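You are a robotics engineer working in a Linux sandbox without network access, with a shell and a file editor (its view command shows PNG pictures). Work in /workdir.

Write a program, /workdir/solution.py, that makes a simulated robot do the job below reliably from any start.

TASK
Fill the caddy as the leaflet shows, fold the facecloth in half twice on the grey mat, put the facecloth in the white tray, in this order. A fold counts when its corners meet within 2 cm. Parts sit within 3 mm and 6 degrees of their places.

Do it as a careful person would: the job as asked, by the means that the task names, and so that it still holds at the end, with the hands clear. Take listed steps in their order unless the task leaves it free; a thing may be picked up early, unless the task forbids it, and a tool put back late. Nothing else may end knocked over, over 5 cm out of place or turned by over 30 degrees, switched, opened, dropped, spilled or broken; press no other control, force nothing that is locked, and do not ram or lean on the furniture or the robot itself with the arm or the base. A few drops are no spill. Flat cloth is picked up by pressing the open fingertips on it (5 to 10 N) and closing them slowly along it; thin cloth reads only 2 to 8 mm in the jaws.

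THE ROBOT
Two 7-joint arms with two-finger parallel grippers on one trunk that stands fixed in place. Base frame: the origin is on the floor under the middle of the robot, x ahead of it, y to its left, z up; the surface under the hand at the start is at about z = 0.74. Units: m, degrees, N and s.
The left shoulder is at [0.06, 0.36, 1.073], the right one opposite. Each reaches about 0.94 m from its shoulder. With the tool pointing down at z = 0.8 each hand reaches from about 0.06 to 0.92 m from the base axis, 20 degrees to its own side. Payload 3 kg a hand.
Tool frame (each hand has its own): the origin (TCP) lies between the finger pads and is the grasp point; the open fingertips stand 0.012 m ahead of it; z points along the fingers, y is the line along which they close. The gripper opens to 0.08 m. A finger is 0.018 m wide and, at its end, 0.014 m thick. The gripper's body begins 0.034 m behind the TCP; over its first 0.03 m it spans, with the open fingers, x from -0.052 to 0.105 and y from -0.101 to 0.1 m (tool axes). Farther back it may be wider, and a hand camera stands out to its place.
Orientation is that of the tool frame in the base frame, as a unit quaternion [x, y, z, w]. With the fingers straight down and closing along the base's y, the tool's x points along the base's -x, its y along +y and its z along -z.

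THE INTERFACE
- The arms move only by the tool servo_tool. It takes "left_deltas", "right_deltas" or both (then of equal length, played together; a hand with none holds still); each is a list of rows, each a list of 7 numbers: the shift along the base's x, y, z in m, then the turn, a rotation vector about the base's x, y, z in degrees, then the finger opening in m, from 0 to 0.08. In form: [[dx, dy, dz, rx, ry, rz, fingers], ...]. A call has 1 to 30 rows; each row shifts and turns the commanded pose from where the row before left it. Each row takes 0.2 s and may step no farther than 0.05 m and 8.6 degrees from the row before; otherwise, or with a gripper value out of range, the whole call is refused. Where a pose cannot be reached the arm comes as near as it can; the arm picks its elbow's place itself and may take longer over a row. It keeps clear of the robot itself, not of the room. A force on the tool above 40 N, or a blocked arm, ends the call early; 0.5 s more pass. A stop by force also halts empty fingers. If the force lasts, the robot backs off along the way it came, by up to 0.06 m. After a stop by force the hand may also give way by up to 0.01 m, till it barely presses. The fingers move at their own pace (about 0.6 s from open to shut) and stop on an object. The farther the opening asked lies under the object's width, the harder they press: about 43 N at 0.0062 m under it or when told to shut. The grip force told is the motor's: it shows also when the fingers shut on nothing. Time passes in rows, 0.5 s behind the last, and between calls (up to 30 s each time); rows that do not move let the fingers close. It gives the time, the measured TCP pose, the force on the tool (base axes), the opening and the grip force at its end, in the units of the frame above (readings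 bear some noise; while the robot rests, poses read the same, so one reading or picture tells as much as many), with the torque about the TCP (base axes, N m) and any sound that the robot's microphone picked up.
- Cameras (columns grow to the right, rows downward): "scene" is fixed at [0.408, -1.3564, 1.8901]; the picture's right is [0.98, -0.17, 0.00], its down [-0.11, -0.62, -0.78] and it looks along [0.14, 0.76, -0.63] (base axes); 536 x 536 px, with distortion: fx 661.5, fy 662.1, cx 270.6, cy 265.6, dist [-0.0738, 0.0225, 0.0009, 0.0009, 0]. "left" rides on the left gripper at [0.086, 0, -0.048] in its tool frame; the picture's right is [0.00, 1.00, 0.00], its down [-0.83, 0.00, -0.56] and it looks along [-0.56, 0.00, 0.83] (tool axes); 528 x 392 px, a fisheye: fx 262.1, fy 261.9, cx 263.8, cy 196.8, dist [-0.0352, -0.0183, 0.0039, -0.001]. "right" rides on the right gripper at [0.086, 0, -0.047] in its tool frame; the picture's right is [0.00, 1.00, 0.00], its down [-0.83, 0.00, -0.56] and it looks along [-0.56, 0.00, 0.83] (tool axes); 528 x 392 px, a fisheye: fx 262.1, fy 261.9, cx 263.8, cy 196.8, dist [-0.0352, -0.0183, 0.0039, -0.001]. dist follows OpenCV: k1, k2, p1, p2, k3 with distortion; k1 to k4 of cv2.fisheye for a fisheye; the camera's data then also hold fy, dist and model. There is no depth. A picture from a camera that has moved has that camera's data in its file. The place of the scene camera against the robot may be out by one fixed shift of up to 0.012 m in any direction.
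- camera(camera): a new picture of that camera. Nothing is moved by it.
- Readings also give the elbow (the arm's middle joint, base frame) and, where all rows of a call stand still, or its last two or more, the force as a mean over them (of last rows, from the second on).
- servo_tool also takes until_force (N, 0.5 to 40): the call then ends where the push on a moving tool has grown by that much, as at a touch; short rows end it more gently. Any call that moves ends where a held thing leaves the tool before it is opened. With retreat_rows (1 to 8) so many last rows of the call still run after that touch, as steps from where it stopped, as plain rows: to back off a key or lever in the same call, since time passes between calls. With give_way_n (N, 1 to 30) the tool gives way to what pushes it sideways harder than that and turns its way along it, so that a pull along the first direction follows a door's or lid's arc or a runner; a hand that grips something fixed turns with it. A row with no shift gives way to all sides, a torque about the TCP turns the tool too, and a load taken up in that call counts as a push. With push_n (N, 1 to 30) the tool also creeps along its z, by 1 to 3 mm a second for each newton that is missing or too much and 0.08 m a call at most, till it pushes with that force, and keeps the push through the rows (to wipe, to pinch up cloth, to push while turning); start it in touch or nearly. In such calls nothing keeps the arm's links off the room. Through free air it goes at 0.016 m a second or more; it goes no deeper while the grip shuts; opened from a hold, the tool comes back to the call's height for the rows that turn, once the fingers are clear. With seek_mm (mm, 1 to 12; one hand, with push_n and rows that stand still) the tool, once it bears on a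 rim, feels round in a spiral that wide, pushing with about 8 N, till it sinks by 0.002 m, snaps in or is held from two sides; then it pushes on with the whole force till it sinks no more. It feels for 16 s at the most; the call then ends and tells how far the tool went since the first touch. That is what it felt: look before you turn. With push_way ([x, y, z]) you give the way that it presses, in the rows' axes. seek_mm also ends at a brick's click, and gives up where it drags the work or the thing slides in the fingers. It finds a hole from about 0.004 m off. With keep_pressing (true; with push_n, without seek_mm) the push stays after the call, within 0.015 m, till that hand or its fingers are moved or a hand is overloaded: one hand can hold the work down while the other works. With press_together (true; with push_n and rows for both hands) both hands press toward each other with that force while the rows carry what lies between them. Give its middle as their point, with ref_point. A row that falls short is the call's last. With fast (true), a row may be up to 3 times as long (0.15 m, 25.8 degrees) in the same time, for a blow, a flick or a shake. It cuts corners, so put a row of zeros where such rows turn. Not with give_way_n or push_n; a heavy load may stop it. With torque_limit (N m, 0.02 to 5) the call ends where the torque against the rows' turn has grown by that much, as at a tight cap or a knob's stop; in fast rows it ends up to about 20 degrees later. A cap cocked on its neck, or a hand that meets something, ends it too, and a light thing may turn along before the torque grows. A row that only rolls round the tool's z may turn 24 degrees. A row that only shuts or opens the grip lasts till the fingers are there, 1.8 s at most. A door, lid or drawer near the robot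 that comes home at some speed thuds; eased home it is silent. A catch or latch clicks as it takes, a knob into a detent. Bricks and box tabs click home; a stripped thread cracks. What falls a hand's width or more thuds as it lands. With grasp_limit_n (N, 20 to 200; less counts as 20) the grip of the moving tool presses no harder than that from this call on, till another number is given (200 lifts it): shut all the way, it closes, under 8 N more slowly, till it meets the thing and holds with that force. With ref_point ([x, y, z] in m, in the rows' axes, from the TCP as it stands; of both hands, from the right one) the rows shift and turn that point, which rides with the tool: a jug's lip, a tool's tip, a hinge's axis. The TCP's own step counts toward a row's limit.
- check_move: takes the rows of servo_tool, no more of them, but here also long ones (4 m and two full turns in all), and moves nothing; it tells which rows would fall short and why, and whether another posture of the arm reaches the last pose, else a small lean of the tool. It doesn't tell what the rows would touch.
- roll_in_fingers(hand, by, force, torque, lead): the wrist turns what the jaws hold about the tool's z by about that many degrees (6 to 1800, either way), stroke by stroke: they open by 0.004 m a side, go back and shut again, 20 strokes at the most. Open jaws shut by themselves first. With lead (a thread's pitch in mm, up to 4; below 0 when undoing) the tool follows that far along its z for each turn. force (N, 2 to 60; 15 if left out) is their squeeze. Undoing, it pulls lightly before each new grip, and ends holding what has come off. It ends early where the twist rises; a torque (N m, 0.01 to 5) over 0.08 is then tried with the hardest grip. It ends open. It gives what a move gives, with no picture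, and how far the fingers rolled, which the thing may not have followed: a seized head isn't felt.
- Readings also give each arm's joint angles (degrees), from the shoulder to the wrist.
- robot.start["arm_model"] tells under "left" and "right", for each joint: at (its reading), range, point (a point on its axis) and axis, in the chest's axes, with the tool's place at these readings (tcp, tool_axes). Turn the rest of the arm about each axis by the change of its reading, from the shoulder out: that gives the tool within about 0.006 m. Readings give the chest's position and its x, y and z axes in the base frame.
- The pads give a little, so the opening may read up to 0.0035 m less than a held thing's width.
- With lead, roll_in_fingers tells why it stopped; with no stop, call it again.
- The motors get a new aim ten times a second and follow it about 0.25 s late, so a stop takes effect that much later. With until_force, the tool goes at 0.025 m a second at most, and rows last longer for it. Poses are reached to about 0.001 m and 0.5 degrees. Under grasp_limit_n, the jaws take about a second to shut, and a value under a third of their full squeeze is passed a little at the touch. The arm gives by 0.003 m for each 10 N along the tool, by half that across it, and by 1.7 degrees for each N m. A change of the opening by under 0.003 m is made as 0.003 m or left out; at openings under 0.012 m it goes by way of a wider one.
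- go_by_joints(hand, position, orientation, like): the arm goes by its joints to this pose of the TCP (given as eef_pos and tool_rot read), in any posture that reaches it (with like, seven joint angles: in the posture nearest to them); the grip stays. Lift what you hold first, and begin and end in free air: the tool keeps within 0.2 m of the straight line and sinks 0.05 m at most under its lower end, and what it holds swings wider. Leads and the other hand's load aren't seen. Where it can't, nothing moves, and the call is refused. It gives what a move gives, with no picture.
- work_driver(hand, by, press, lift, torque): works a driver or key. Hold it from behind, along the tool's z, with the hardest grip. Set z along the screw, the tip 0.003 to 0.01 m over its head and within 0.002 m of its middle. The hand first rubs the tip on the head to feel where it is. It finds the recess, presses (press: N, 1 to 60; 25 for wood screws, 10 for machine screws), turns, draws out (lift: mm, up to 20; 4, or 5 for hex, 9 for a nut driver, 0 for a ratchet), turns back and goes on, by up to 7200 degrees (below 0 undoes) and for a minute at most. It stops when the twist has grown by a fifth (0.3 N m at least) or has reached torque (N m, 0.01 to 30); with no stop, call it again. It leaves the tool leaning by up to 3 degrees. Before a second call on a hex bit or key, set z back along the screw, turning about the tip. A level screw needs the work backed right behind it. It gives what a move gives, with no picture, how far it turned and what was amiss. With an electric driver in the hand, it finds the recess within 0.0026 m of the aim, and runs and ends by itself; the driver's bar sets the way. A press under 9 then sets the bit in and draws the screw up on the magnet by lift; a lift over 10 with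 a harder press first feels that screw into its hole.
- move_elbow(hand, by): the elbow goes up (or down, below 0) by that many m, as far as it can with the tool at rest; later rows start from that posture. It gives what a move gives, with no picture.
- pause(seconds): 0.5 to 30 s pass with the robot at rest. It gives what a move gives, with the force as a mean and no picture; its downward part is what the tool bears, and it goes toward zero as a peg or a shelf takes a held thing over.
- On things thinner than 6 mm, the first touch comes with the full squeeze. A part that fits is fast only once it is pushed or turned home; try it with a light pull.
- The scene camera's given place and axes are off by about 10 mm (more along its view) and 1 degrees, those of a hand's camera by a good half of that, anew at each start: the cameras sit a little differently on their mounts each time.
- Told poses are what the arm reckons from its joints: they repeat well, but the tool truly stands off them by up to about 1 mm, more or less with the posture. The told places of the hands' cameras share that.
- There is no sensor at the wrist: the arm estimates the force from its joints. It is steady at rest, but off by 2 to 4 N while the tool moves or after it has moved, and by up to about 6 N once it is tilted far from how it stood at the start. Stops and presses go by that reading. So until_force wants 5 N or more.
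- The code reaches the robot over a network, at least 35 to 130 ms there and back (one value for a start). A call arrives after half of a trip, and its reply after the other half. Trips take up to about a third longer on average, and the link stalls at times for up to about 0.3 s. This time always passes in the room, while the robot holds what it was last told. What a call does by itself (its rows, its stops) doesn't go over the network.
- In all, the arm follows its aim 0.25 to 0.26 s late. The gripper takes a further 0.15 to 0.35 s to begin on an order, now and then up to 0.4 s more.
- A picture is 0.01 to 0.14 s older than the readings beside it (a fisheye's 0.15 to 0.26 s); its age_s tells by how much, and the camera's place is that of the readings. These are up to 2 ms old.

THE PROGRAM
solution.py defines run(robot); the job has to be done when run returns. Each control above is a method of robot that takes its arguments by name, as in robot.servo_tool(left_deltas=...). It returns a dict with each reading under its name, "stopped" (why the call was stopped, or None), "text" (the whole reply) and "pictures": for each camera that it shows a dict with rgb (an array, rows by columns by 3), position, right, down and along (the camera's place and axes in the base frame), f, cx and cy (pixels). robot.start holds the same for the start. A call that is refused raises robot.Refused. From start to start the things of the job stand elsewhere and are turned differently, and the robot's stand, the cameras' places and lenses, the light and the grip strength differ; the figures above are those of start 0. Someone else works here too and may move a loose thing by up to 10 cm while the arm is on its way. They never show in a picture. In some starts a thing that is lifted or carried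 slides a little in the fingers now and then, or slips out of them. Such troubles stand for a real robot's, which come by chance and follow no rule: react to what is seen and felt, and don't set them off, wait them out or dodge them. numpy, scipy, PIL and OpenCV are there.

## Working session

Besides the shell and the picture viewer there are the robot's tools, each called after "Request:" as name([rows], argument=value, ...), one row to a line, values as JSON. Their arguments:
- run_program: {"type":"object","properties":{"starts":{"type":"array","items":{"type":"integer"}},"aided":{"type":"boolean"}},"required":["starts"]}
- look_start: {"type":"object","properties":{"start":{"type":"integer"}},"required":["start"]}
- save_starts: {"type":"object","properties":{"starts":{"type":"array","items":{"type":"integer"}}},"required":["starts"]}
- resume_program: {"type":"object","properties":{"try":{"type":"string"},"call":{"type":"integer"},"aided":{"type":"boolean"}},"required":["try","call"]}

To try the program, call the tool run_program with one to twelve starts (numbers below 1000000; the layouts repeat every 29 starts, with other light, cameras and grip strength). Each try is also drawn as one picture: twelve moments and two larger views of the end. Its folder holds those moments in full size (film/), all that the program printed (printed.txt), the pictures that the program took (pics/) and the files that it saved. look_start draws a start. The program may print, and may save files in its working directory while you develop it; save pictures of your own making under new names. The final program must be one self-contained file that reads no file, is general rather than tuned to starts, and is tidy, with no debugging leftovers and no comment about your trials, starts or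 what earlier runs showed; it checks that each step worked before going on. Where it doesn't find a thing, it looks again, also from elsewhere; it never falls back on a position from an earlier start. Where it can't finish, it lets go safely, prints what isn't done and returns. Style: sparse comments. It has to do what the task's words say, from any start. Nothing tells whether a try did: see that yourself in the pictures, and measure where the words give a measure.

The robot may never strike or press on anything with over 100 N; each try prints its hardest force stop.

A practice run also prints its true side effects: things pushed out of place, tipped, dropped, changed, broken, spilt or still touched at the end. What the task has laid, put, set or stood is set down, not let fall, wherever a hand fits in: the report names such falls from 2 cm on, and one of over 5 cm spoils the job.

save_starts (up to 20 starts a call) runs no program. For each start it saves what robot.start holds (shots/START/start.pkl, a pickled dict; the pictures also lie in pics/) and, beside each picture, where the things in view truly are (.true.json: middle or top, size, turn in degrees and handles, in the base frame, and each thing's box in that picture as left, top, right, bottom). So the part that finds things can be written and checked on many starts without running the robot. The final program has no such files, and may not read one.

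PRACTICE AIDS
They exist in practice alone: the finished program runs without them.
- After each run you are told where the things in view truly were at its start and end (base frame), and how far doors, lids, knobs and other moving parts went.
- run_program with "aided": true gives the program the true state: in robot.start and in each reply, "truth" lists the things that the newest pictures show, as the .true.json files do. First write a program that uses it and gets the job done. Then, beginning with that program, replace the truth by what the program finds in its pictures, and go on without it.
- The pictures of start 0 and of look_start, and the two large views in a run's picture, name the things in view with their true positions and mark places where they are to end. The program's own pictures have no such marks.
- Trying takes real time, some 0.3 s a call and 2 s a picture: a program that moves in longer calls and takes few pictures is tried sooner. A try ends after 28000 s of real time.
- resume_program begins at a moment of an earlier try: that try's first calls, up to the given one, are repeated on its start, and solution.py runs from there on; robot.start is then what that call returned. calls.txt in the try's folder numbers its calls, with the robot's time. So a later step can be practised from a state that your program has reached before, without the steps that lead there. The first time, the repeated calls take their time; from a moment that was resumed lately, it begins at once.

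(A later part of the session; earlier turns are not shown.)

```bash
cd /workdir && cat src/30_arms.py src/55_outline.py src/60_cloth.py src/90_run.py xc.py tail.py
```

```text
class Trouble(Exception):
    """A step that didn't work."""


def attitude(yaw=0.0, pitch=0.0):
    """Fingers down and closing along y, then leaning away from the camera's side and turned about the vertical."""
    return Rot.from_euler('ZY', [yaw, -pitch], degrees=True) * Rot.from_quat([0, 1, 0, 0])


def leaning(q, towards, degrees):
    """The attitude q with the wrist moved over towards a level direction."""
    return Rot.from_rotvec(np.radians(degrees) * np.array([-towards[1], towards[0], 0])) * q


def shoulder(hand):
    return np.array([0.06, 0.36 * SIDE[hand], 1.073])


def spare_reach(hand, p, q):
    fingers = q.apply(UP)
    wrist = p - 0.207 * fingers - shoulder(hand)
    along = (wrist * fingers).sum(-1)
    across = np.sqrt(np.maximum((wrist ** 2).sum(-1) - along ** 2, 0))
    return 0.708 - np.hypot(along, across - 0.088)


def yaw_of(hand, q):
    """The turn of a hand about the vertical, within the range of its wrist."""
    middle = -40 * SIDE[hand]
    return wrap(bearing(q.apply([0, 1, 0])) - 90 - middle) + middle


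def turning(hand, start, end, least=1):
    """The number of steps of a turn that stays within the wrist's range, and the attitudes on its way."""
    turn = yaw_of(hand, end) - yaw_of(hand, start)
    lean = (spin(-turn) * end * start.inv()).as_rotvec()
    angle = np.hypot(turn, np.degrees(np.linalg.norm(lean))) + 0.1 * abs(turn) * np.linalg.norm(lean)
    count = max(least, int(np.ceil(angle / 7.5 - 1e-6)))
    return count, [spin(turn * t) * Rot.from_rotvec(lean * t) * start for t in np.linspace(0, 1, count + 1)]


class Arms:
    """Moves both hands through absolute poses and takes their pictures."""

    def __init__(self, robot):
        self.robot = robot
        self.state = robot.start
        self.aim = {hand: self.pose(hand) for hand in HANDS}
        self.asked = {hand: 0.08 for hand in HANDS}
        self.eyes = {hand: Eye() for hand in HANDS}

    def pose(self, hand):
        return np.array(self.state[hand + '_eef_pos']), Rot.from_quat(self.state[hand + '_tool_rot'])

    def opening(self, hand):
        return self.state[hand + '_opening']

    def look(self, hand):
        picture = self.robot.camera(camera=hand)['pictures'][hand]
        return View(picture, self.eyes[hand], self.pose(hand), self.opening(hand))

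    def rows(self, paths, step, rest):
        rows = {hand: [] for hand in paths}
        for leg in zip(*paths.values()):
            starts, count = dict(self.aim), 1
            for hand, (p, q, opening) in zip(paths, leg):
                p0, q0 = starts[hand]
                self.aim[hand] = p, q = p0 if p is None else np.array(p, float), q0 if q is None else q
                count = max(count, int(np.ceil(np.linalg.norm(p - p0) / step - 1e-6)), turning(hand, q0, q)[0])
                if opening is not None:
                    self.asked[hand] = float(np.clip(opening, 0, 0.08))
            for hand in paths:
                (p0, q0), (p, q) = starts[hand], self.aim[hand]
                way = turning(hand, q0, q, count)[1]
                rows[hand] += [[*((p - p0) / count), *(b * a.inv()).as_rotvec(degrees=True), self.asked[hand]]
                               for a, b in zip(way, way[1:])]
        return {hand: rows[hand] + [[0] * 6 + [self.asked[hand]]] * rest for hand in paths}

    def move(self, paths, step=0.04, rest=0, **options):
        """Follow waypoints (position, attitude, opening; None keeps it). Gives why it ended early, or None."""
        rows = self.rows(paths, step, rest)
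        for i in range(0, len(rows[next(iter(paths))]), 30):
            self.state = self.robot.servo_tool(**{hand + '_deltas': rows[hand][i:i + 30] for hand in paths}, **options)
            if self.state['stopped']:
                break
        why = self.state['stopped']
        for hand in paths:
            p, q = self.pose(hand)
            off = np.linalg.norm(p - self.aim[hand][0])
            free = np.linalg.norm(self.state[hand + '_contact_force']) < 5
            if 'push_n' not in options and (off > 0.008 or (q * self.aim[hand][1].inv()).magnitude() > 0.07):
                why = why or 'the arm fell short'
            if why or 'push_n' in options or (free and off > 0.0015):
                self.aim[hand] = (p, q)
        return why

    def go(self, hand, p=None, q=None, opening=None, **options):
        return self.move({hand: [(p, q, opening)]}, **options)

    def travel(self, paths, **options):
        why = self.move(paths, **options)
        if why:
            raise Trouble(why)

    def shift(self, hand, by, **options):
        return self.go(hand, self.aim[hand][0] + by, **options)


class Patch:
    """The outline of the cloth from above: its corners near left, near right, far right and far left."""

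    def __init__(self, corners):
        self.corners = np.array(corners, float)
        near_left, near_right, far_right, far_left = self.corners
        self.middle = self.corners.mean(0)
        self.ends = {'left': (near_left + far_left) / 2, 'right': (near_right + far_right) / 2}
        ahead, across = (far_left + far_right - near_left - near_right) / 2, self.ends['left'] - self.ends['right']
        self.size = np.linalg.norm([ahead, across], axis=1)
        self.yaw = bearing(ahead + across[::-1] * [1, -1])
        self.ahead, self.left = heading(self.yaw), heading(self.yaw + 90)

    def measures(self, size, tolerance):
        sides = np.linalg.norm(self.corners - np.roll(self.corners, 1, axis=0), axis=1)
        return bool((abs(sides - np.tile(size, 2)) < tolerance).all())


def cloth_seen(view, points, z):
    """For points on a level: how surely a view shows cloth there, and whether it shows them at all."""
    uv = view.project(np.concatenate([points, np.full(points.shape[:-1] + (1,), z)], -1))
    return sample(view.share['cloth'] + view.share['violet'], uv), sample(view.clear, uv, cv2.INTER_NEAREST) > 0


def rough_patch(views, centre, z):
    """The box round the largest stretch of cloth near a point, or None."""
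    steps = np.arange(-0.32, 0.32, 0.004)
    points = np.stack(np.meshgrid(steps, steps), -1) + centre[:2]
    shares, seen = np.array([cloth_seen(view, points, z) for view in views]).swapaxes(0, 1)
    mask = ((shares * seen).sum(0) > 0.5 * seen.sum(0)).astype(np.uint8)
    count, labels, stats, _ = cv2.connectedComponentsWithStats(cv2.morphologyEx(mask, cv2.MORPH_OPEN, np.ones((5, 5))))
    if count < 2 or stats[1:, -1].max() < 500:
        return None
    middle, size, turn = cv2.minAreaRect(points[labels == 1 + stats[1:, -1].argmax()].astype(np.float32))
    corners = cv2.boxPoints((middle, size, turn))
    return Patch(corners[np.argsort((bearing((corners - middle).T) - 90) % 360)])


def traced_patch(patch, views, z, reach=0.02):
    """Move each side of an outline onto the cloth's edge; None if the edges aren't near."""
    steps, lines = np.arange(-reach, reach, 0.0005), []
    for a, b in zip(patch.corners, np.roll(patch.corners, -1, axis=0)):
        outward, base = unit(b - a)[::-1] * [1, -1], np.linspace(a, b, 44)[3:-3]
        edge, sought = [], 0
        for view in views:
            share, seen = cloth_seen(view, base[:, None] + outward * steps[:, None], z)
            inside, seen = share > 0.5, seen.all(1)
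            found = seen & inside[:, :4].all(1) & ~inside[:, -4:].any(1)
            edge.append((base + outward * (inside.sum(1, keepdims=True) * 0.0005 - reach))[found])
            sought += seen.sum()
        edge = np.vstack(edge)
        if len(edge) < max(12, sought / 2):
            return None
        dx, dy, x, y = cv2.fitLine((edge * 1000).astype(np.float32), cv2.DIST_HUBER, 0, 0.01, 0.001).ravel()
        lines.append([dy, -dx, (dx * y - dy * x) / 1000])
    crossings = np.cross(np.roll(lines, 1, axis=0), lines)
    return Patch(crossings[:, :2] / crossings[:, 2:])


# The size of the cloth's outline and the height of its edges, by the number of folds.
CLOTH = {0: ((0.286, 0.304), 0.743), 1: ((0.148, 0.306), 0.747), 2: ((0.152, 0.16), 0.752)}
AHEAD, LEFT = heading(0), heading(90)
PRESS = {'push_way': [0, 0, -1]}
V = dict(sy=0.01, bite=0.036, short=0.018, ddx=0.001, dx=0.035, tl=15, zend=0.774, grip=(0.0, -0.006), drag=(0, 1), L=0.07, f=12, w=0.07)


class Folder:
    """Folds the facecloth and lays it in the tray."""

    def __init__(self, bench):
        self.bench, self.arms = bench, bench.arms

    def outline(self, folds, centre):
        """Look down on the cloth, from more sides if need be."""
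        z, height, views = CLOTH[folds][1], 0.93 if folds else 1.0, []
        for yaw in (0, 60, -60):
            back = 0.3 * (height - 0.78) if folds == 0 else 0.01
            views.append(self.bench.view_from('right', at(centre[:2] - heading(yaw) * back, height), yaw))
            patch = rough_patch(views, centre, z)
            patch = patch and traced_patch(patch, views, z)
            if patch:
                trace('outline', folds, patch.corners * 1000 // 0.1 / 10, patch.size * 1000, patch.yaw)
                return patch
        raise Trouble('the facecloth was not found')

    def pinch(self, places, width, force):
        """Press the open fingertips on the cloth and gather it between them."""
        arms = self.arms
        arms.travel({hand: [(p, None, width)] for hand, p in places.items()}, step=0.01)
        arms.move({hand: [(None, None, width)] * 6 for hand in places}, push_n=force, **PRESS)
        closing = [(None, None, opening) for opening in np.linspace(width, 0, 11)[1:]]
        arms.move(dict.fromkeys(places, closing), rest=3, push_n=force, **PRESS)
        arms.move(dict.fromkeys(places, [(None, None, 0)]), rest=2)

    def holds(self, hands, least):
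        trace('holds', [self.arms.opening(hand) for hand in hands])
        return all(self.arms.opening(hand) > least for hand in hands)

    def first_fold(self, patch):
        """Lift the cloth by the middles of its sides, so that it hangs in two, and lay it down toward the robot."""
        arms, mat = self.arms, self.bench.mat

        def grips(patch):
            return {hand: patch.ends[hand] - SIDE[hand] * 0.0195 * patch.left + bias * patch.ahead
                    for hand, bias in zip(HANDS, (0.003, 0.006))}

        turns = {hand: attitude(patch.yaw + 90 * SIDE[hand]) for hand in HANDS}
        arms.travel({'right': [(at(grips(patch)['right'] - 0.06 * patch.left, 0.93), turns['right'], 0.055)]})
        arms.travel({hand: [(at(p + 0.04 * SIDE[hand] * patch.left, 0.9), turns[hand], 0.055), (at(p, 0.88), None, None),
                            (at(p, 0.82), None, None)] for hand, p in grips(patch).items()}, rest=2, grasp_limit_n=200)
        near = traced_patch(patch, [arms.look(hand) for hand in HANDS], CLOTH[0][1])
        if not near or abs(near.yaw - patch.yaw) > 3:
            raise Trouble('the facecloth has moved')
        trace('near', near.corners * 1000 // 0.1 / 10, near.size * 1000, near.yaw)
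        places = grips(near)
        arms.travel({hand: [(at(p, 0.786), None, None)] for hand, p in places.items()})
        self.pinch({hand: at(p, 0.766) for hand, p in places.items()}, 0.055, 9)
        arms.move({hand: [(at(p - SIDE[hand] * 0.003 * patch.left, 0.9), None, None)] for hand, p in places.items()},
                  step=0.012)
        self.holds(HANDS, 0.003)
        half = np.linalg.norm(places['left'] - places['right']) / 2 - 0.003

        def laying(hand, share):
            q = leaning(attitude(90 * SIDE[hand]), -AHEAD, 15 * min(1, (1 - share) * 1.265))
            return at(mat.p[:2] + (0.137 * share - 0.15, V['sy'] + SIDE[hand] * half), 0.772 + 0.1195 * share), q, None

        arms.travel({hand: [(laying(hand, 1)[0], attitude(90 * SIDE[hand]), None)] for hand in HANDS}, step=0.015, rest=3)
        arms.travel({hand: [(laying(hand, share)[0], leaning(attitude(90 * SIDE[hand]), -AHEAD, 15 * np.clip((0.79 - share) / 0.79, 0, 1)), None)
                            for share in np.linspace(1, 0, 9)[1:]] for hand in HANDS}, step=0.012, rest=2)
        arms.move(dict.fromkeys(HANDS, [(None, None, 0.035)]), rest=2)
        arms.move({hand: [(arms.aim[hand][0] + (-0.02, 0, 0.06), None, None)] for hand in HANDS}, step=0.015)
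        self.bench.park('left')

    def second_fold(self, patch):
        """Pin the left end with one finger, push its edge up with the other, and turn it over onto the right end."""
        arms, left, bite = self.arms, patch.left, V['bite']
        edge, other = (patch.ends[hand] + V['dx'] * patch.ahead for hand in HANDS)

        def scooping(opening, rise=0.0):
            half = max(opening, 0.008) / 2
            return at(edge + left * (half + 0.0015 - bite), 0.75 + 0.122 * half + rise)

        openings = np.r_[np.arange(bite + 0.006, 0.011, -0.004), 0]
        q = leaning(attitude(patch.yaw), left, 7)
        arms.travel({'right': [(scooping(openings[0], 0.13), q, openings[0]), (scooping(openings[0], 0.024), None, None)]})
        arms.go('right', scooping(openings[0]), step=0.006, rest=2)
        arms.move({'right': [(scooping(now), None, then) for now, then in zip(openings, np.r_[openings[1:], 0])]}, rest=3)
        arms.go('right', opening=0)
        start, end = scooping(0)[:2], other + V['short'] * left + V['ddx'] * patch.ahead
        arc = [(at(start + (end - start) * (1 - np.cos(angle)) / 2, 0.758 + (V['zend'] - 0.758) * angle / np.pi + 0.1 * np.sin(angle)),
                leaning(attitude(patch.yaw), left, 7 - (7 + V['tl']) * np.clip((angle - 0.17) / 2.27, 0, 1)), None)
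               for angle in np.radians([5, 15, 30, 45, 60, 75, 90, 105, 120, 135, 150, 162, 172, 180])]
        arms.move({'right': arc[:3]}, step=0.02, rest=1)
        self.holds(['right'], 0.003)
        arms.move({'right': arc[3:]}, step=0.02, rest=2)
        arms.go('right', opening=0.035, rest=3)
        arms.shift('right', at(-0.03 * left, 0.04), step=0.012)

    def into_tray(self, patch):
        arms, bench = self.arms, self.bench
        tray, frame = bench.tray, np.array([patch.ahead, patch.left])
        grip, drag, length, width = np.array(V['grip']), unit(V['drag']), V['L'], V['w']
        place = patch.middle + grip @ frame
        arms.travel({'right': [(at(place, 0.83), attitude(patch.yaw), width), (at(place, 0.795), None, None)]})
        self.pinch({'right': at(place, 0.776)}, width, V['f'])
        z = arms.aim['right'][0][2] + 0.01
        trail = -drag @ frame * length
        arms.move({'right': [(at(place + 0.6 * trail, z + length), None, None),
                             (at(place + trail, z + length + 0.08), None, None)]}, step=0.012, rest=1)
        self.holds(['right'], 0.01)

        def reaching(p, yaw):
            towards = unit((shoulder('right') - p)[:2])
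            turns = [leaning(attitude(yaw), towards, lean) for lean in range(0, 46, 3)]
            return next((q for q in turns if spare_reach('right', p, q) > 0.004), turns[-1])

        def laying(yaw):
            frame = np.array([heading(yaw), heading(yaw + 90)])
            end = at(tray.p[:2] + grip @ frame, z + 0.004)
            points = [end + at(-drag @ frame * length * 1.1, length) * share for share in (1, 0.75, 0.5, 0.25, 0)]
            return [(p, reaching(p, yaw), None) for p in [points[0] + 0.05 * UP, *points]]

        def awkward(way):
            return sum(abs(q.apply([0, 1, 0])[2]) * 3 + abs(q.apply([1, 0, 0])[2]) for _, q, _ in way[-2:]) + 1e-3 * abs(yaw_of('right', way[-1][1]))

        way = min((laying(wrap(tray.yaw, 90) + turn) for turn in (0, 90, -90)), key=awkward)
        trace('way', [(yaw_of('right', q), np.degrees(np.arccos(-q.apply(UP)[2]))) for _, q, _ in way[::5]])
        arms.travel({'right': way[:1]}, step=0.02, rest=2)
        arms.travel({'right': way[1:]}, step=0.01, rest=2)
        arms.move({'right': [(None, None, 0)] * 4}, push_n=10, **PRESS)
        arms.move({'right': [(None, None, opening) for opening in np.linspace(0.025, width + 0.004, 9)]}, rest=3, push_n=10, **PRESS)
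        arms.shift('right', 0.07 * UP, step=0.015)


def run(robot):
    bench = Bench(Arms(robot))
    bench.survey_right()
    bench.park('right')
    bench.survey_left()
    Filler(bench).fill()
    bench.park('left')


def truth_cloth(tag):
    t=[t for t in _LOG[-1]['truth'] if t['name']=='facecloth'][0]; c=np.array(t['own_corners'])[:,:2]
    ex=unit(c[3]+c[2]-c[0]-c[1]) if tag=='flat' else None
    trace('##',tag,np.round(c*1000).astype(int).tolist(),'rel',np.round((c-c[1])*1000).astype(int)[[0,2,3]].tolist(),'max',round(1000*max(np.linalg.norm(a-b) for a in c for b in c)),'top',t['top_z'],t['lies_open'])
VARS=[dict(grip=(0,-0.006),drag=(0,1),L=0.07),dict(grip=(0.042,-0.018),drag=(1,0),L=0.12),dict(grip=(-0.04,-0.004),drag=(-1,0.6),L=0.12)]
def run(robot):
    bench=Bench(Arms(robot)); bench.survey_right(); f=Folder(bench)
    k=int(sum(robot.start['right_eef_pos'])*1e4)%len(VARS); V.update(VARS[k],sy=-0.015); trace('VAR',k,V)
    bench.park('right'); bench.survey_left(); bench.park('left')
    p=f.outline(0,bench.mat.p); truth_cloth('flat'); f.first_fold(p)
    p=f.outline(1,bench.mat.p+(-0.08,0.01,0)); truth_cloth('one'); f.second_fold(p)
    p=f.outline(2,bench.mat.p+(-0.08,-0.07,0)); truth_cloth('two'); f.into_tray(p)
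    p=f.outline(2,bench.tray.p); truth_cloth('tray')


import pickle, inspect, traceback
np.set_printoptions(precision=1,suppress=True,linewidth=200)
_LOG=[]; _T=[0.0]; _B=[None]
def trace(*a):
    with open('out.txt','a') as f: print(f'{_T[0]:.1f}',*[round(float(x),3) if isinstance(x,(float,np.floating)) else x for x in a],file=f)
class _Spy:
    def __init__(s,r): s.r=r; s.start=r.start; s.st=r.start; s.n=0
    def __getattr__(s,name):
        def call(**k):
            a=getattr(s.r,name)(**k); s.n+=1; st=[f.function for f in inspect.stack(0)[1:8]]
            who=next((f for f in st if f not in('look','move','go','travel','shift','view_from','views_round','<listcomp>','<dictcomp>')),'')
            if name=='camera':
                b=_B[0]; fr=[f.frame.f_locals for f in inspect.stack(0)[1:8]]; th=next((f['thing'].name for f in fr if isinstance(f.get('thing'),Thing)),'')
                _LOG.append(dict(tag=who,thing=th,n=s.n,cam=k['camera'],pic=a['pictures'][k['camera']],st={u:v for u,v in s.st.items() if u not in('pictures','truth')},truth=a.get('truth'),
                   eye={h:(e.error,e.table) for h,e in b.arms.eyes.items()},things={n:(t.p,t.q.as_quat()) for n,t in b.things.items() if n in b.found},hold=None))
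                with open('log.pkl','ab') as f: pickle.dump(_LOG[-1],f)
                trace('  pic',len(_LOG)-1,'call',s.n,who,th)
            elif 'time' in a:
                s.st=a; _T[0]=a['time']
                if name!='servo_tool' or a['stopped'] and 'until_force' not in k or 'push_n' in k:
                    trace('  call',s.n,who,*[f"{h[0]} {a[h+'_eef_pos']} F{a[h+'_contact_force']} op{a[h+'_opening']} g{a[h+'_grip_force']}" for h in HANDS if h+'_deltas' in k],(a['stopped'] or '')[:60])
            return a
        return call
_init=Bench.__init__
def _i(s,*a): _B[0]=s; _init(s,*a)
Bench.__init__=_i
_run=run
def run(robot):
    try: _run(_Spy(robot))
    except Exception: trace(traceback.format_exc()); print(traceback.format_exc()[-300:])
```

```bash
cd /workdir && cat src/25_search.py src/45_bench.py dev.py sc.py sm.py
```

```text
def probes(thing):
    """Points on a thing's coloured faces and, with a negative weight, just beside it."""
    rows = []
    pieces = [piece for piece in thing.pieces if piece.surface in (*COLOURS, 'light', 'tufts')]
    widths = [np.ptp(piece.rings[1, :, 0]) for piece in pieces]
    count = 16 if thing.radius > 0.1 else 8
    for k, piece in enumerate(pieces):
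        low, high = (spaced(ring, count) for ring in piece.rings)
        outward = high * [1, 1, 0] / np.linalg.norm(high[:, :2], axis=1)[:, None]
        if high[0, 2] - low[0, 2] > 0.005:
            rows += [(piece.surface, p * [0.9, 0.9, 1], n, 1) for p, n in zip((low + high) / 2, outward)]
        if max(widths[k + 1:], default=0) < widths[k] / 2:
            inset = min(0.012, np.linalg.norm(high[:, :2], axis=1).min() / 4)
            rows += [(piece.surface, p - n * inset, UP, 1) for p, n in zip(high, outward)]
            if widths[k] > 0.55 * max(widths):
                rows += [(piece.surface, p + n * 0.012, UP, -0.6) for p, n in zip(high, outward)]
    return rows


def spaced(ring, count):
    ring = np.vstack([ring, ring[:1]])
    along = np.r_[0, np.cumsum(np.linalg.norm(np.diff(ring, axis=0), axis=1))]
    return np.stack([np.interp(np.arange(count) * along[-1] / count, along, c) for c in ring.T], -1)


def likeness(thing, views, places, q):
    """How well the colours seen agree with the thing being at each of the places, in one attitude or one each."""
    sums = {}
    turn = q.as_matrix()
    for surface, point, normal, sign in probes(thing):
        points = places + turn @ point
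        total = sums.setdefault(surface, np.full((2, len(places)), [[0.05], [0.5]]))
        for view in views:
            ray = view.p - points
            uv = view.project(points)
            weight = ((ray * (turn @ normal)).sum(1) / np.linalg.norm(ray, axis=1)).clip(0)
            weight *= sample(view.clear, uv, cv2.INTER_NEAREST)
            share = sample(view.share[surface], uv)
            if surface == 'grey':
                share += sample(view.share['cloth'], uv)
            total += [sign * weight * share, weight * (sign > 0)]
    return np.exp(np.mean([np.log((a / b).clip(0) + 0.1) for a, b in sums.values()], 0)) - 0.1


def grid(low, high, step, z=TABLE):
    x, y = np.meshgrid(np.arange(low[0], high[0], step), np.arange(low[1], high[1], step))
    return np.c_[x.ravel(), y.ravel(), np.full(x.size, z)]


def search(thing, views, places, step, yaws=None):
    """Stand the thing at the best of the places and yaws; gives its likeness there."""
    yaws = np.arange(0, thing.period or 1, 22.5) if yaws is None else np.array(yaws)
    for _ in range(2):
        scores = np.array([likeness(thing, views, places, spin(yaw)) for yaw in yaws])
        k, i = np.unravel_index(scores.argmax(), scores.shape)
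        thing.p, thing.q = places[i], spin(yaws[k])
        places = grid(thing.p - 1.5 * step, thing.p + 1.6 * step, step / 3, thing.p[2])
        yaws = yaws[k] + (np.arange(-20, 21, 5) if len(yaws) > 1 else np.zeros(1))
    return scores.max()


def standing(thing, views, places, step, others=(), yaws=None):
    """The best fit of a thing that stands upright at one of the places."""
    fits = [Thing(thing.name)]
    for _ in range(4):
        guess = Thing(thing.name)
        if not len(places) or search(guess, views, places, step, yaws) < 0.25:
            break
        for turn in (0, 22, 45, -22) if thing.name == 'block' else (0,):
            fits.append(Thing(thing.name, guess.p, spin(turn) * guess.q))
            fit(fits[-1], views, ON_TABLE, (8, 5, 3, 2), others)
        if max(result.support for result in fits) > 0.7:
            break
        places = places[np.linalg.norm(places - guess.p, axis=1) > 0.025]
    return max(fits, key=lambda result: result.support)


def fallen(thing, views, centre, reach, others=(), guesses=()):
    """The best fit of a thing in any attitude near a point."""
    random, count = np.random.default_rng(0), 30000
    middles = at(centre, TABLE + 0.04) + random.uniform(-1, 1, (count, 3)) * [reach, reach, 0.032]
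    turns = Rot.from_quat(random.normal(size=(count, 4)))
    for spread in (1, 0.6, 0.35, 0.2, 0.1, 0):
        places = middles - turns.apply(UP) * thing.height / 2
        scores = likeness(thing, views, places, turns) * (gap(middles, others) > 0)
        best = np.argsort(-scores)[:100]
        pick = np.repeat(best, 30)
        middles = middles[pick] + random.normal(size=(len(pick), 3)) * 0.012 * spread
        found = [Thing(thing.name, places[i], turns[i]) for i in best[::12] if scores[i] > 0.25]
        turns = Rot.from_rotvec(random.normal(size=(len(pick), 3)) * 0.45 * spread) * turns[pick]
    fits = [*found, *guesses]
    for guess in fits:
        for reaches in ((10, 6, 4), (5, 3, 3, 2)):
            fit(guess, views, FREE, reaches, others)
    return max([thing.copy(), *fits], key=lambda result: result.support)


def calibrate(eye, views, target, places, yaws, turns):
    """Find the target, and from its outline in several views the error of the camera's mount."""
    guesses = []
    for along in (0, -0.014, 0.014):
        eye.set([0, 0, along, 0, 0, 0], views)
        guesses.append((search(target, views[:3], places, 0.014, yaws), eye.error, target.copy()))
    _, error, guess = max(guesses, key=lambda result: result[0])
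    fits = []
    for turn in turns:
        eye.set(error, views)
        turned = Thing(target.name, guess.p, spin(turn) * guess.q)
        fits.append((fit(turned, views, ON_TABLE, (18, 12, 7, 4, 2, 2), eye=eye), eye.error, turned))
    _, error, best = max(fits, key=lambda result: result[0])
    target.take_pose(best)
    eye.set(error, views)


CRUISE = 0.885
PLY = 0.005


class Bench:
    """What stands on the table, and how it is found."""

    def __init__(self, arms):
        self.arms = arms
        self.things = {name: Thing(name) for name in SHAPES}
        self.caddy, self.mat, self.tray = (self.things[name] for name in ('caddy', 'mat', 'tray'))
        self.found, self.seated = set(), []

    def others(self, *names):
        return [self.things[name] for name in self.things if name in self.found - {'mat', *names}]

    def back_edge(self):
        """How far ahead the table is known to be free of the leaflet."""
        return max(self.caddy.points()[:, 0].max(), self.mat.p[0] + 0.17) + 0.015

    def park(self, hand):
        p = self.arms.aim[hand][0]
        self.arms.move({hand: [(at(p, max(p[2], 0.93)), None, None),
                               ((0.5, 0.42 * SIDE[hand], 1.0), attitude(), 0.08)]})

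    def view_from(self, hand, p, yaw=0, opening=0.08):
        """A picture from a pose, or from as near to it as the arm reaches."""
        p, q, now = np.array(p, float), attitude(yaw), self.arms.aim[hand][0]
        p[0] = min(p[0], self.back_edge() - 0.04) if 'caddy' in self.found else p[0]
        p -= unit(at(p - shoulder(hand), 0)) * max(0, 0.005 - spare_reach(hand, p, q))
        self.arms.move({hand: [(at(now, max(now[2], CRUISE)), None, None), (at(p, max(p[2], CRUISE)), q, opening),
                               (p, None, None)]}, rest=1)
        return self.arms.look(hand)

    def views_round(self, hand, centre, height, opening=0.08):
        return [self.view_from(hand, at(centre[:2] - heading(yaw) * 0.3 * (height - 0.8), height), yaw, opening)
                for yaw in (60, 0, -60)]

    def locate(self, thing, views, centre, reach, least=0.55):
        """Look for a thing that stands near a point; gives whether it was found."""
        others, step = self.others(thing.name), 0.006 if thing.radius < 0.1 else 0.012
        places = grid(np.subtract(centre[:2], reach), np.add(centre[:2], reach), step)
        places[:, 2] = TABLE + PLY * (thing.radius < 0.1) * self.over_cloth(places)
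        places = places[(gap(places + 0.004 * UP, others) > 0.006) & (places[:, 0] > self.mat.p[0] - 0.21)]
        result = standing(thing, views, places, step, others)
        if result.support > least:
            thing.take_pose(result)
            self.found.add(thing.name)
        return result.support > least

    def over_cloth(self, places):
        return (abs(places - self.mat.p)[..., :2] < 0.135).all(-1)

    def survey_right(self):
        views = [self.view_from('right', p, yaw) for p, yaw in
                 (((0.6, -0.22, 1.02), 0), ((0.68, -0.33, 0.98), 65), ((0.62, -0.02, 1.0), -55))]
        places = grid((0.6, -0.32), (0.86, 0.2), 0.014)
        search(self.mat, views, places, 0.014, [0])
        views += [self.view_from('right', at(self.mat.p + by, 0.91), yaw) for by, yaw in
                  (((-0.06, -0.1, 0), -25), ((-0.03, -0.16, 0), 60))]
        calibrate(self.arms.eyes['right'], views, self.mat, places, [0], [0])
        if self.mat.support < 0.3:
            raise Trouble('the mat was not found')
        self.found.add('mat')
        self.locate(self.tray, views, self.mat.p + (0.08, -0.4, 0), 0.18)
        self.locate(self.things['lid'], views, (0.7, -0.33), (0.22, 0.38))

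    def survey_left(self):
        views = [self.view_from('left', p, yaw) for p, yaw in
                 (((0.68, 0.5, 1.0), -65), ((0.58, 0.34, 1.02), 0), ((0.68, 0.24, 1.0), 65))]
        places = grid((0.58, 0.0), (0.95, 0.62), 0.014)
        search(self.caddy, views, places, 0.014)
        views += [self.view_from('left', at(self.caddy.p + (-0.03, -0.01 * side, 0), 0.89), 65 * side)
                  for side in (1, 0, -1)]
        calibrate(self.arms.eyes['left'], views, self.caddy, places, None, [0, 180])
        if self.caddy.support < 0.6:
            raise Trouble('the caddy was not found')
        self.found.add('caddy')
        for name in ('bottle', 'block', 'bowl', 'dropper', 'brush', 'tub', 'jar'):
            self.locate(self.things[name], views[:3], (0.7, 0.35), (0.2, 0.4))

    def track_caddy(self, views):
        """Fit the caddy where it was, or else search round there; what is in it goes along."""
        caddy, others = self.caddy.copy(), self.others('caddy')
        if fit(caddy, views, ON_TABLE, (6, 3, 2), others) < 0.5:
            places = grid(self.caddy.p - 0.13, self.caddy.p + 0.13, 0.012)
            yaws = self.caddy.yaw + np.arange(-45, 46, 15)
            caddy = standing(caddy, views, places, 0.012, self.others('caddy', *self.seated), yaws)
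        if caddy.support < 0.5:
            return False
        self.caddy.take_pose(caddy)
        for name in self.seated:
            self.things[name].take_pose(seat_of(name, caddy))
        return True

    def is_there(self, thing, view):
        """Fit a standing thing near where it is thought to be; gives whether it is there."""
        fits = [thing.copy(), thing.copy()]
        for guess, reaches in zip(fits, ((3, 3, 2), (10, 5, 3, 2))):
            fit(guess, [view], ON_TABLE, reaches, self.others(thing.name))
        guess = max(fits, key=lambda result: result.support)
        trace('there', thing.name, fits[0].support, fits[1].support, (guess.p - thing.p) * 1000)
        if guess.support < 0.45 or likeness(guess, [view], guess.p[None], guess.q)[0] < 0.2:
            return False
        thing.take_pose(guess)
        return True

    def is_seated(self, thing, views):
        """Whether the pictures show a thing in its place in the caddy."""
        seat = seat_of(thing.name, self.caddy)
        others = self.others(thing.name)
        fits = [Thing(thing.name, seat.p + rise * UP, seat.q, seat.sunk - rise) for rise in (0, seat.sunk)]
        for guess in fits:
            fit(guess, views, (0.0003, 0.0003, 0, 0, 0, 0.3), (3, 2), others)
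        shift = np.linalg.norm(fits[0].p - seat.p)
        trace('seen', thing.name, fits[0].support, fits[1].support, shift * 1000)
        if fits[0].support < max(0.6, fits[1].support - 0.05) or shift > 0.0028:
            return False
        thing.take_pose(seat)
        self.found.add(thing.name)
        return True

    def neighbours_moved(self, view, target):
        """Find anew the loose things near the target that are plainly no longer where they were."""
        moved = False
        for thing in self.others(target.name, 'caddy', 'tray', *self.seated):
            was = thing.p
            if np.linalg.norm(was - target.p) < 0.2 and thing.tilt < 1 and view.shows(thing, self.others(thing.name)):
                if likeness(thing, [view], was[None], thing.q)[0] < 0.1 and self.locate(thing, [view], was, 0.12, 0.7):
                    trace('neighbour', thing.name, (thing.p - was) * 1000)
                    moved |= np.linalg.norm(thing.p - was) > 0.008
        return moved

    def find(self, hand, thing):
        """Look from several sides for a thing, however it stands or lies, first near where it last was."""
        self.found.discard(thing.name)
        known = thing.p[0] > 0.3
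        centre = thing.middle if known else np.array([0.66, 0.33 * SIDE[hand], TABLE])
        for reach, height in ((0.13, 0.9), (0.3, 1.0)) if known else ((0.35, 1.0),):
            views = self.views_round(hand, centre, height)
            if hand == 'left' and self.track_caddy(views) and self.is_seated(thing, views):
                return
            if self.locate(thing, views, centre, reach, 0.75):
                return
            others = self.others(thing.name)
            on_table, seat = Thing(thing.name), seat_of(thing.name, self.caddy)
            self.locate(on_table, views, centre, reach)
            self.found.discard(thing.name)
            on_caddy = standing(thing, views, self.caddy.world(grid((-0.115, -0.065), (0.12, 0.07), 0.006, 0.024)),
                                0.006, others)
            guesses = [Thing(thing.name, seat.p + share * seat.sunk * UP, seat.q) for share in (0.5, 1)]
            anyhow = fallen(thing, views, centre, reach, others, guesses)
            thing.take_pose(max(on_table, on_caddy, anyhow, key=lambda found: found.support - 0.06 * (found is anyhow)))
            trace('find', thing.name, on_table.support, on_caddy.support, anyhow.support, anyhow.middle * 1000, anyhow.tilt)
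            if thing.support > 0.55:
                if thing.name == 'block' and thing.tilt > 90:
                    thing.place(thing.middle, thing.q * Rot.from_euler('x', np.pi))
                self.found.add(thing.name)
                return
        thing.take_pose(Thing(thing.name, centre))
        raise Trouble(f'the {thing.name} was not found')
import glob,pickle,sys,time,json
exec(''.join(open(f).read() for f in sorted(glob.glob('/workdir/src/*.py'))))
from mont import mont
from tab import truth as truth0
NAMES={'bottle':'hand mist bottle','jar':'cotton pad jar','block':'buffer block','tub':'hand balm tub','bowl':'finger bowl','dropper':'cuticle oil dropper','brush':'scrubbing brush','lid':'wooden jar lid','caddy':'manicure caddy','mat':'grey mat','tray':'tray'}
def mkview(l,eye):
    h=l['cam']; st=l['st']
    v=View(l['pic'],eye,(np.array(st[h+'_eef_pos']),Rot.from_quat(st[h+'_tool_rot'])),st[h+'_opening']); v.tag=l['tag']; return v
def truths(d,L):
    T=truth0(int(d.split('start')[1])%29)
    for l in L:
        for t in l.get('truth') or []: T.setdefault(t['name'],t)
    return T
def tthing(T,n):
    t=T[NAMES[n]]; c=t.get('centre',t.get('top')); return Thing(n,at(c,t['foot_top_z'][0] if 'foot_top_z' in t else TABLE),spin(t['yaw']+(90 if n=='mat' else 0)))
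def draw(v,things,others=(),S=3,reach=3,box=None,pad=15):
    im=cv2.resize(v.rgb[...,::-1].astype(np.uint8),None,fx=S,fy=S,interpolation=cv2.INTER_CUBIC)
    hid=cv2.resize(v.clear,None,fx=S,fy=S,interpolation=cv2.INTER_NEAREST)==0; im[hid,0]=im[hid,0]//2+100
    sc=v.paint([*things,*others]); A=[]
    for t in things:
        for pc in t.pieces:
            _,uv,n=v.contour(t,pc); A.append(uv)
            for u in uv: cv2.circle(im,tuple(np.round((u+.5)*S-.5).astype(int).tolist()),0,(0,0,255),-1)
        loc,uv,n,k=v.edges(t,sc,reach)
        for u in uv: cv2.circle(im,tuple(np.round((u+.5)*S-.5).astype(int).tolist()),1,(0,255,0),-1)
    if box is None:
        A=np.vstack(A); box=[*(A.min(0)-pad).clip(0),*(A.max(0)+pad)]
    b=(np.array(box)*S).astype(int); im=im[b[1]:b[3],b[0]:b[2]]
    return cv2.rotate(np.ascontiguousarray(im),cv2.ROTATE_180)
np.set_printoptions(precision=2,suppress=True,linewidth=200)
def trace(*a): print(*a)
def load(d):
    L=[]
    with open(d+'/log.pkl','rb') as f:
        while True:
            try: L.append(pickle.load(f))
            except EOFError: break
    return L
def lview(L,i):
    l=L[i]; eye=Eye(); eye.error,eye.table=L[-1]['eye'][l['cam']]; return mkview(l,eye)
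def lthings(l): return {n:Thing(n,p,Rot.from_quat(q)) for n,(p,q) in l['things'].items()}
def rdir(r,s): return glob.glob(f'runs/{int(r):03d}_start{s}')[0]
import glob,sys,re
for r in sys.argv[1:]:
  for d in sorted(glob.glob(f'runs/{int(r):03d}_*'),key=lambda d:int(d.split('start')[1])):
    o=d.split('/')[1]
    for l in open(d+'/out.txt'):
        w=l.split()
        if len(w)<2: continue
        if w[1]=='VAR': o+=' V'+w[2]
        if w[1]=='holds': o+=' op'+''.join(w[2:])
        if w[1]=='##' and w[2]!='flat':
            m=eval(l.split('rel')[1].split('max')[0]); 
            o+=f' | L{m[2][0]-m[0][0]},{m[2][1]-m[0][1]} R{m[1][0]},{m[1][1]}' if w[2]=='one' else f' | {w[2]} '+str(m).replace(' ','')+' MAX '+l.split('max')[1].split()[0]
        if w[1]=='TROUBLE' or 'Error' in l or 'Trouble:' in l or 'Refused' in l: o+=' !!'+l.strip()[:80]
    print(o)
# summary of runs: sm.py run
import glob,re,sys
for d in sorted(glob.glob(f'runs/{int(sys.argv[1]):03d}_*'),key=lambda d:int(d.split('start')[1])):
    txt=open(d+'/out.txt').read().split('\n'); o=d.split('_')[1]+':'; n={}
    for l in txt:
        w=l.split()
        if len(w)>2 and w[1] in('down','seek'): n[w[2]]=n.get(w[2],'')+w[1][0]
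    print(o,' '.join(f'{k[:4]}:{v}' for k,v in n.items()))
    for l in txt:
        w=l.split()
        if len(w)>1 and (w[1] in('TROUBLE','find','stand_up','neighbour','pull') or 'Error' in l or 'Trouble:' in l or 'Refused' in l or (w[1]=='seen' and 0.0<float(w[3])<0.68) or (w[1]=='there' and max(float(w[3]),float(w[4]))<0.6)): print('   ',re.sub(' +',' ',l)[:150])
```

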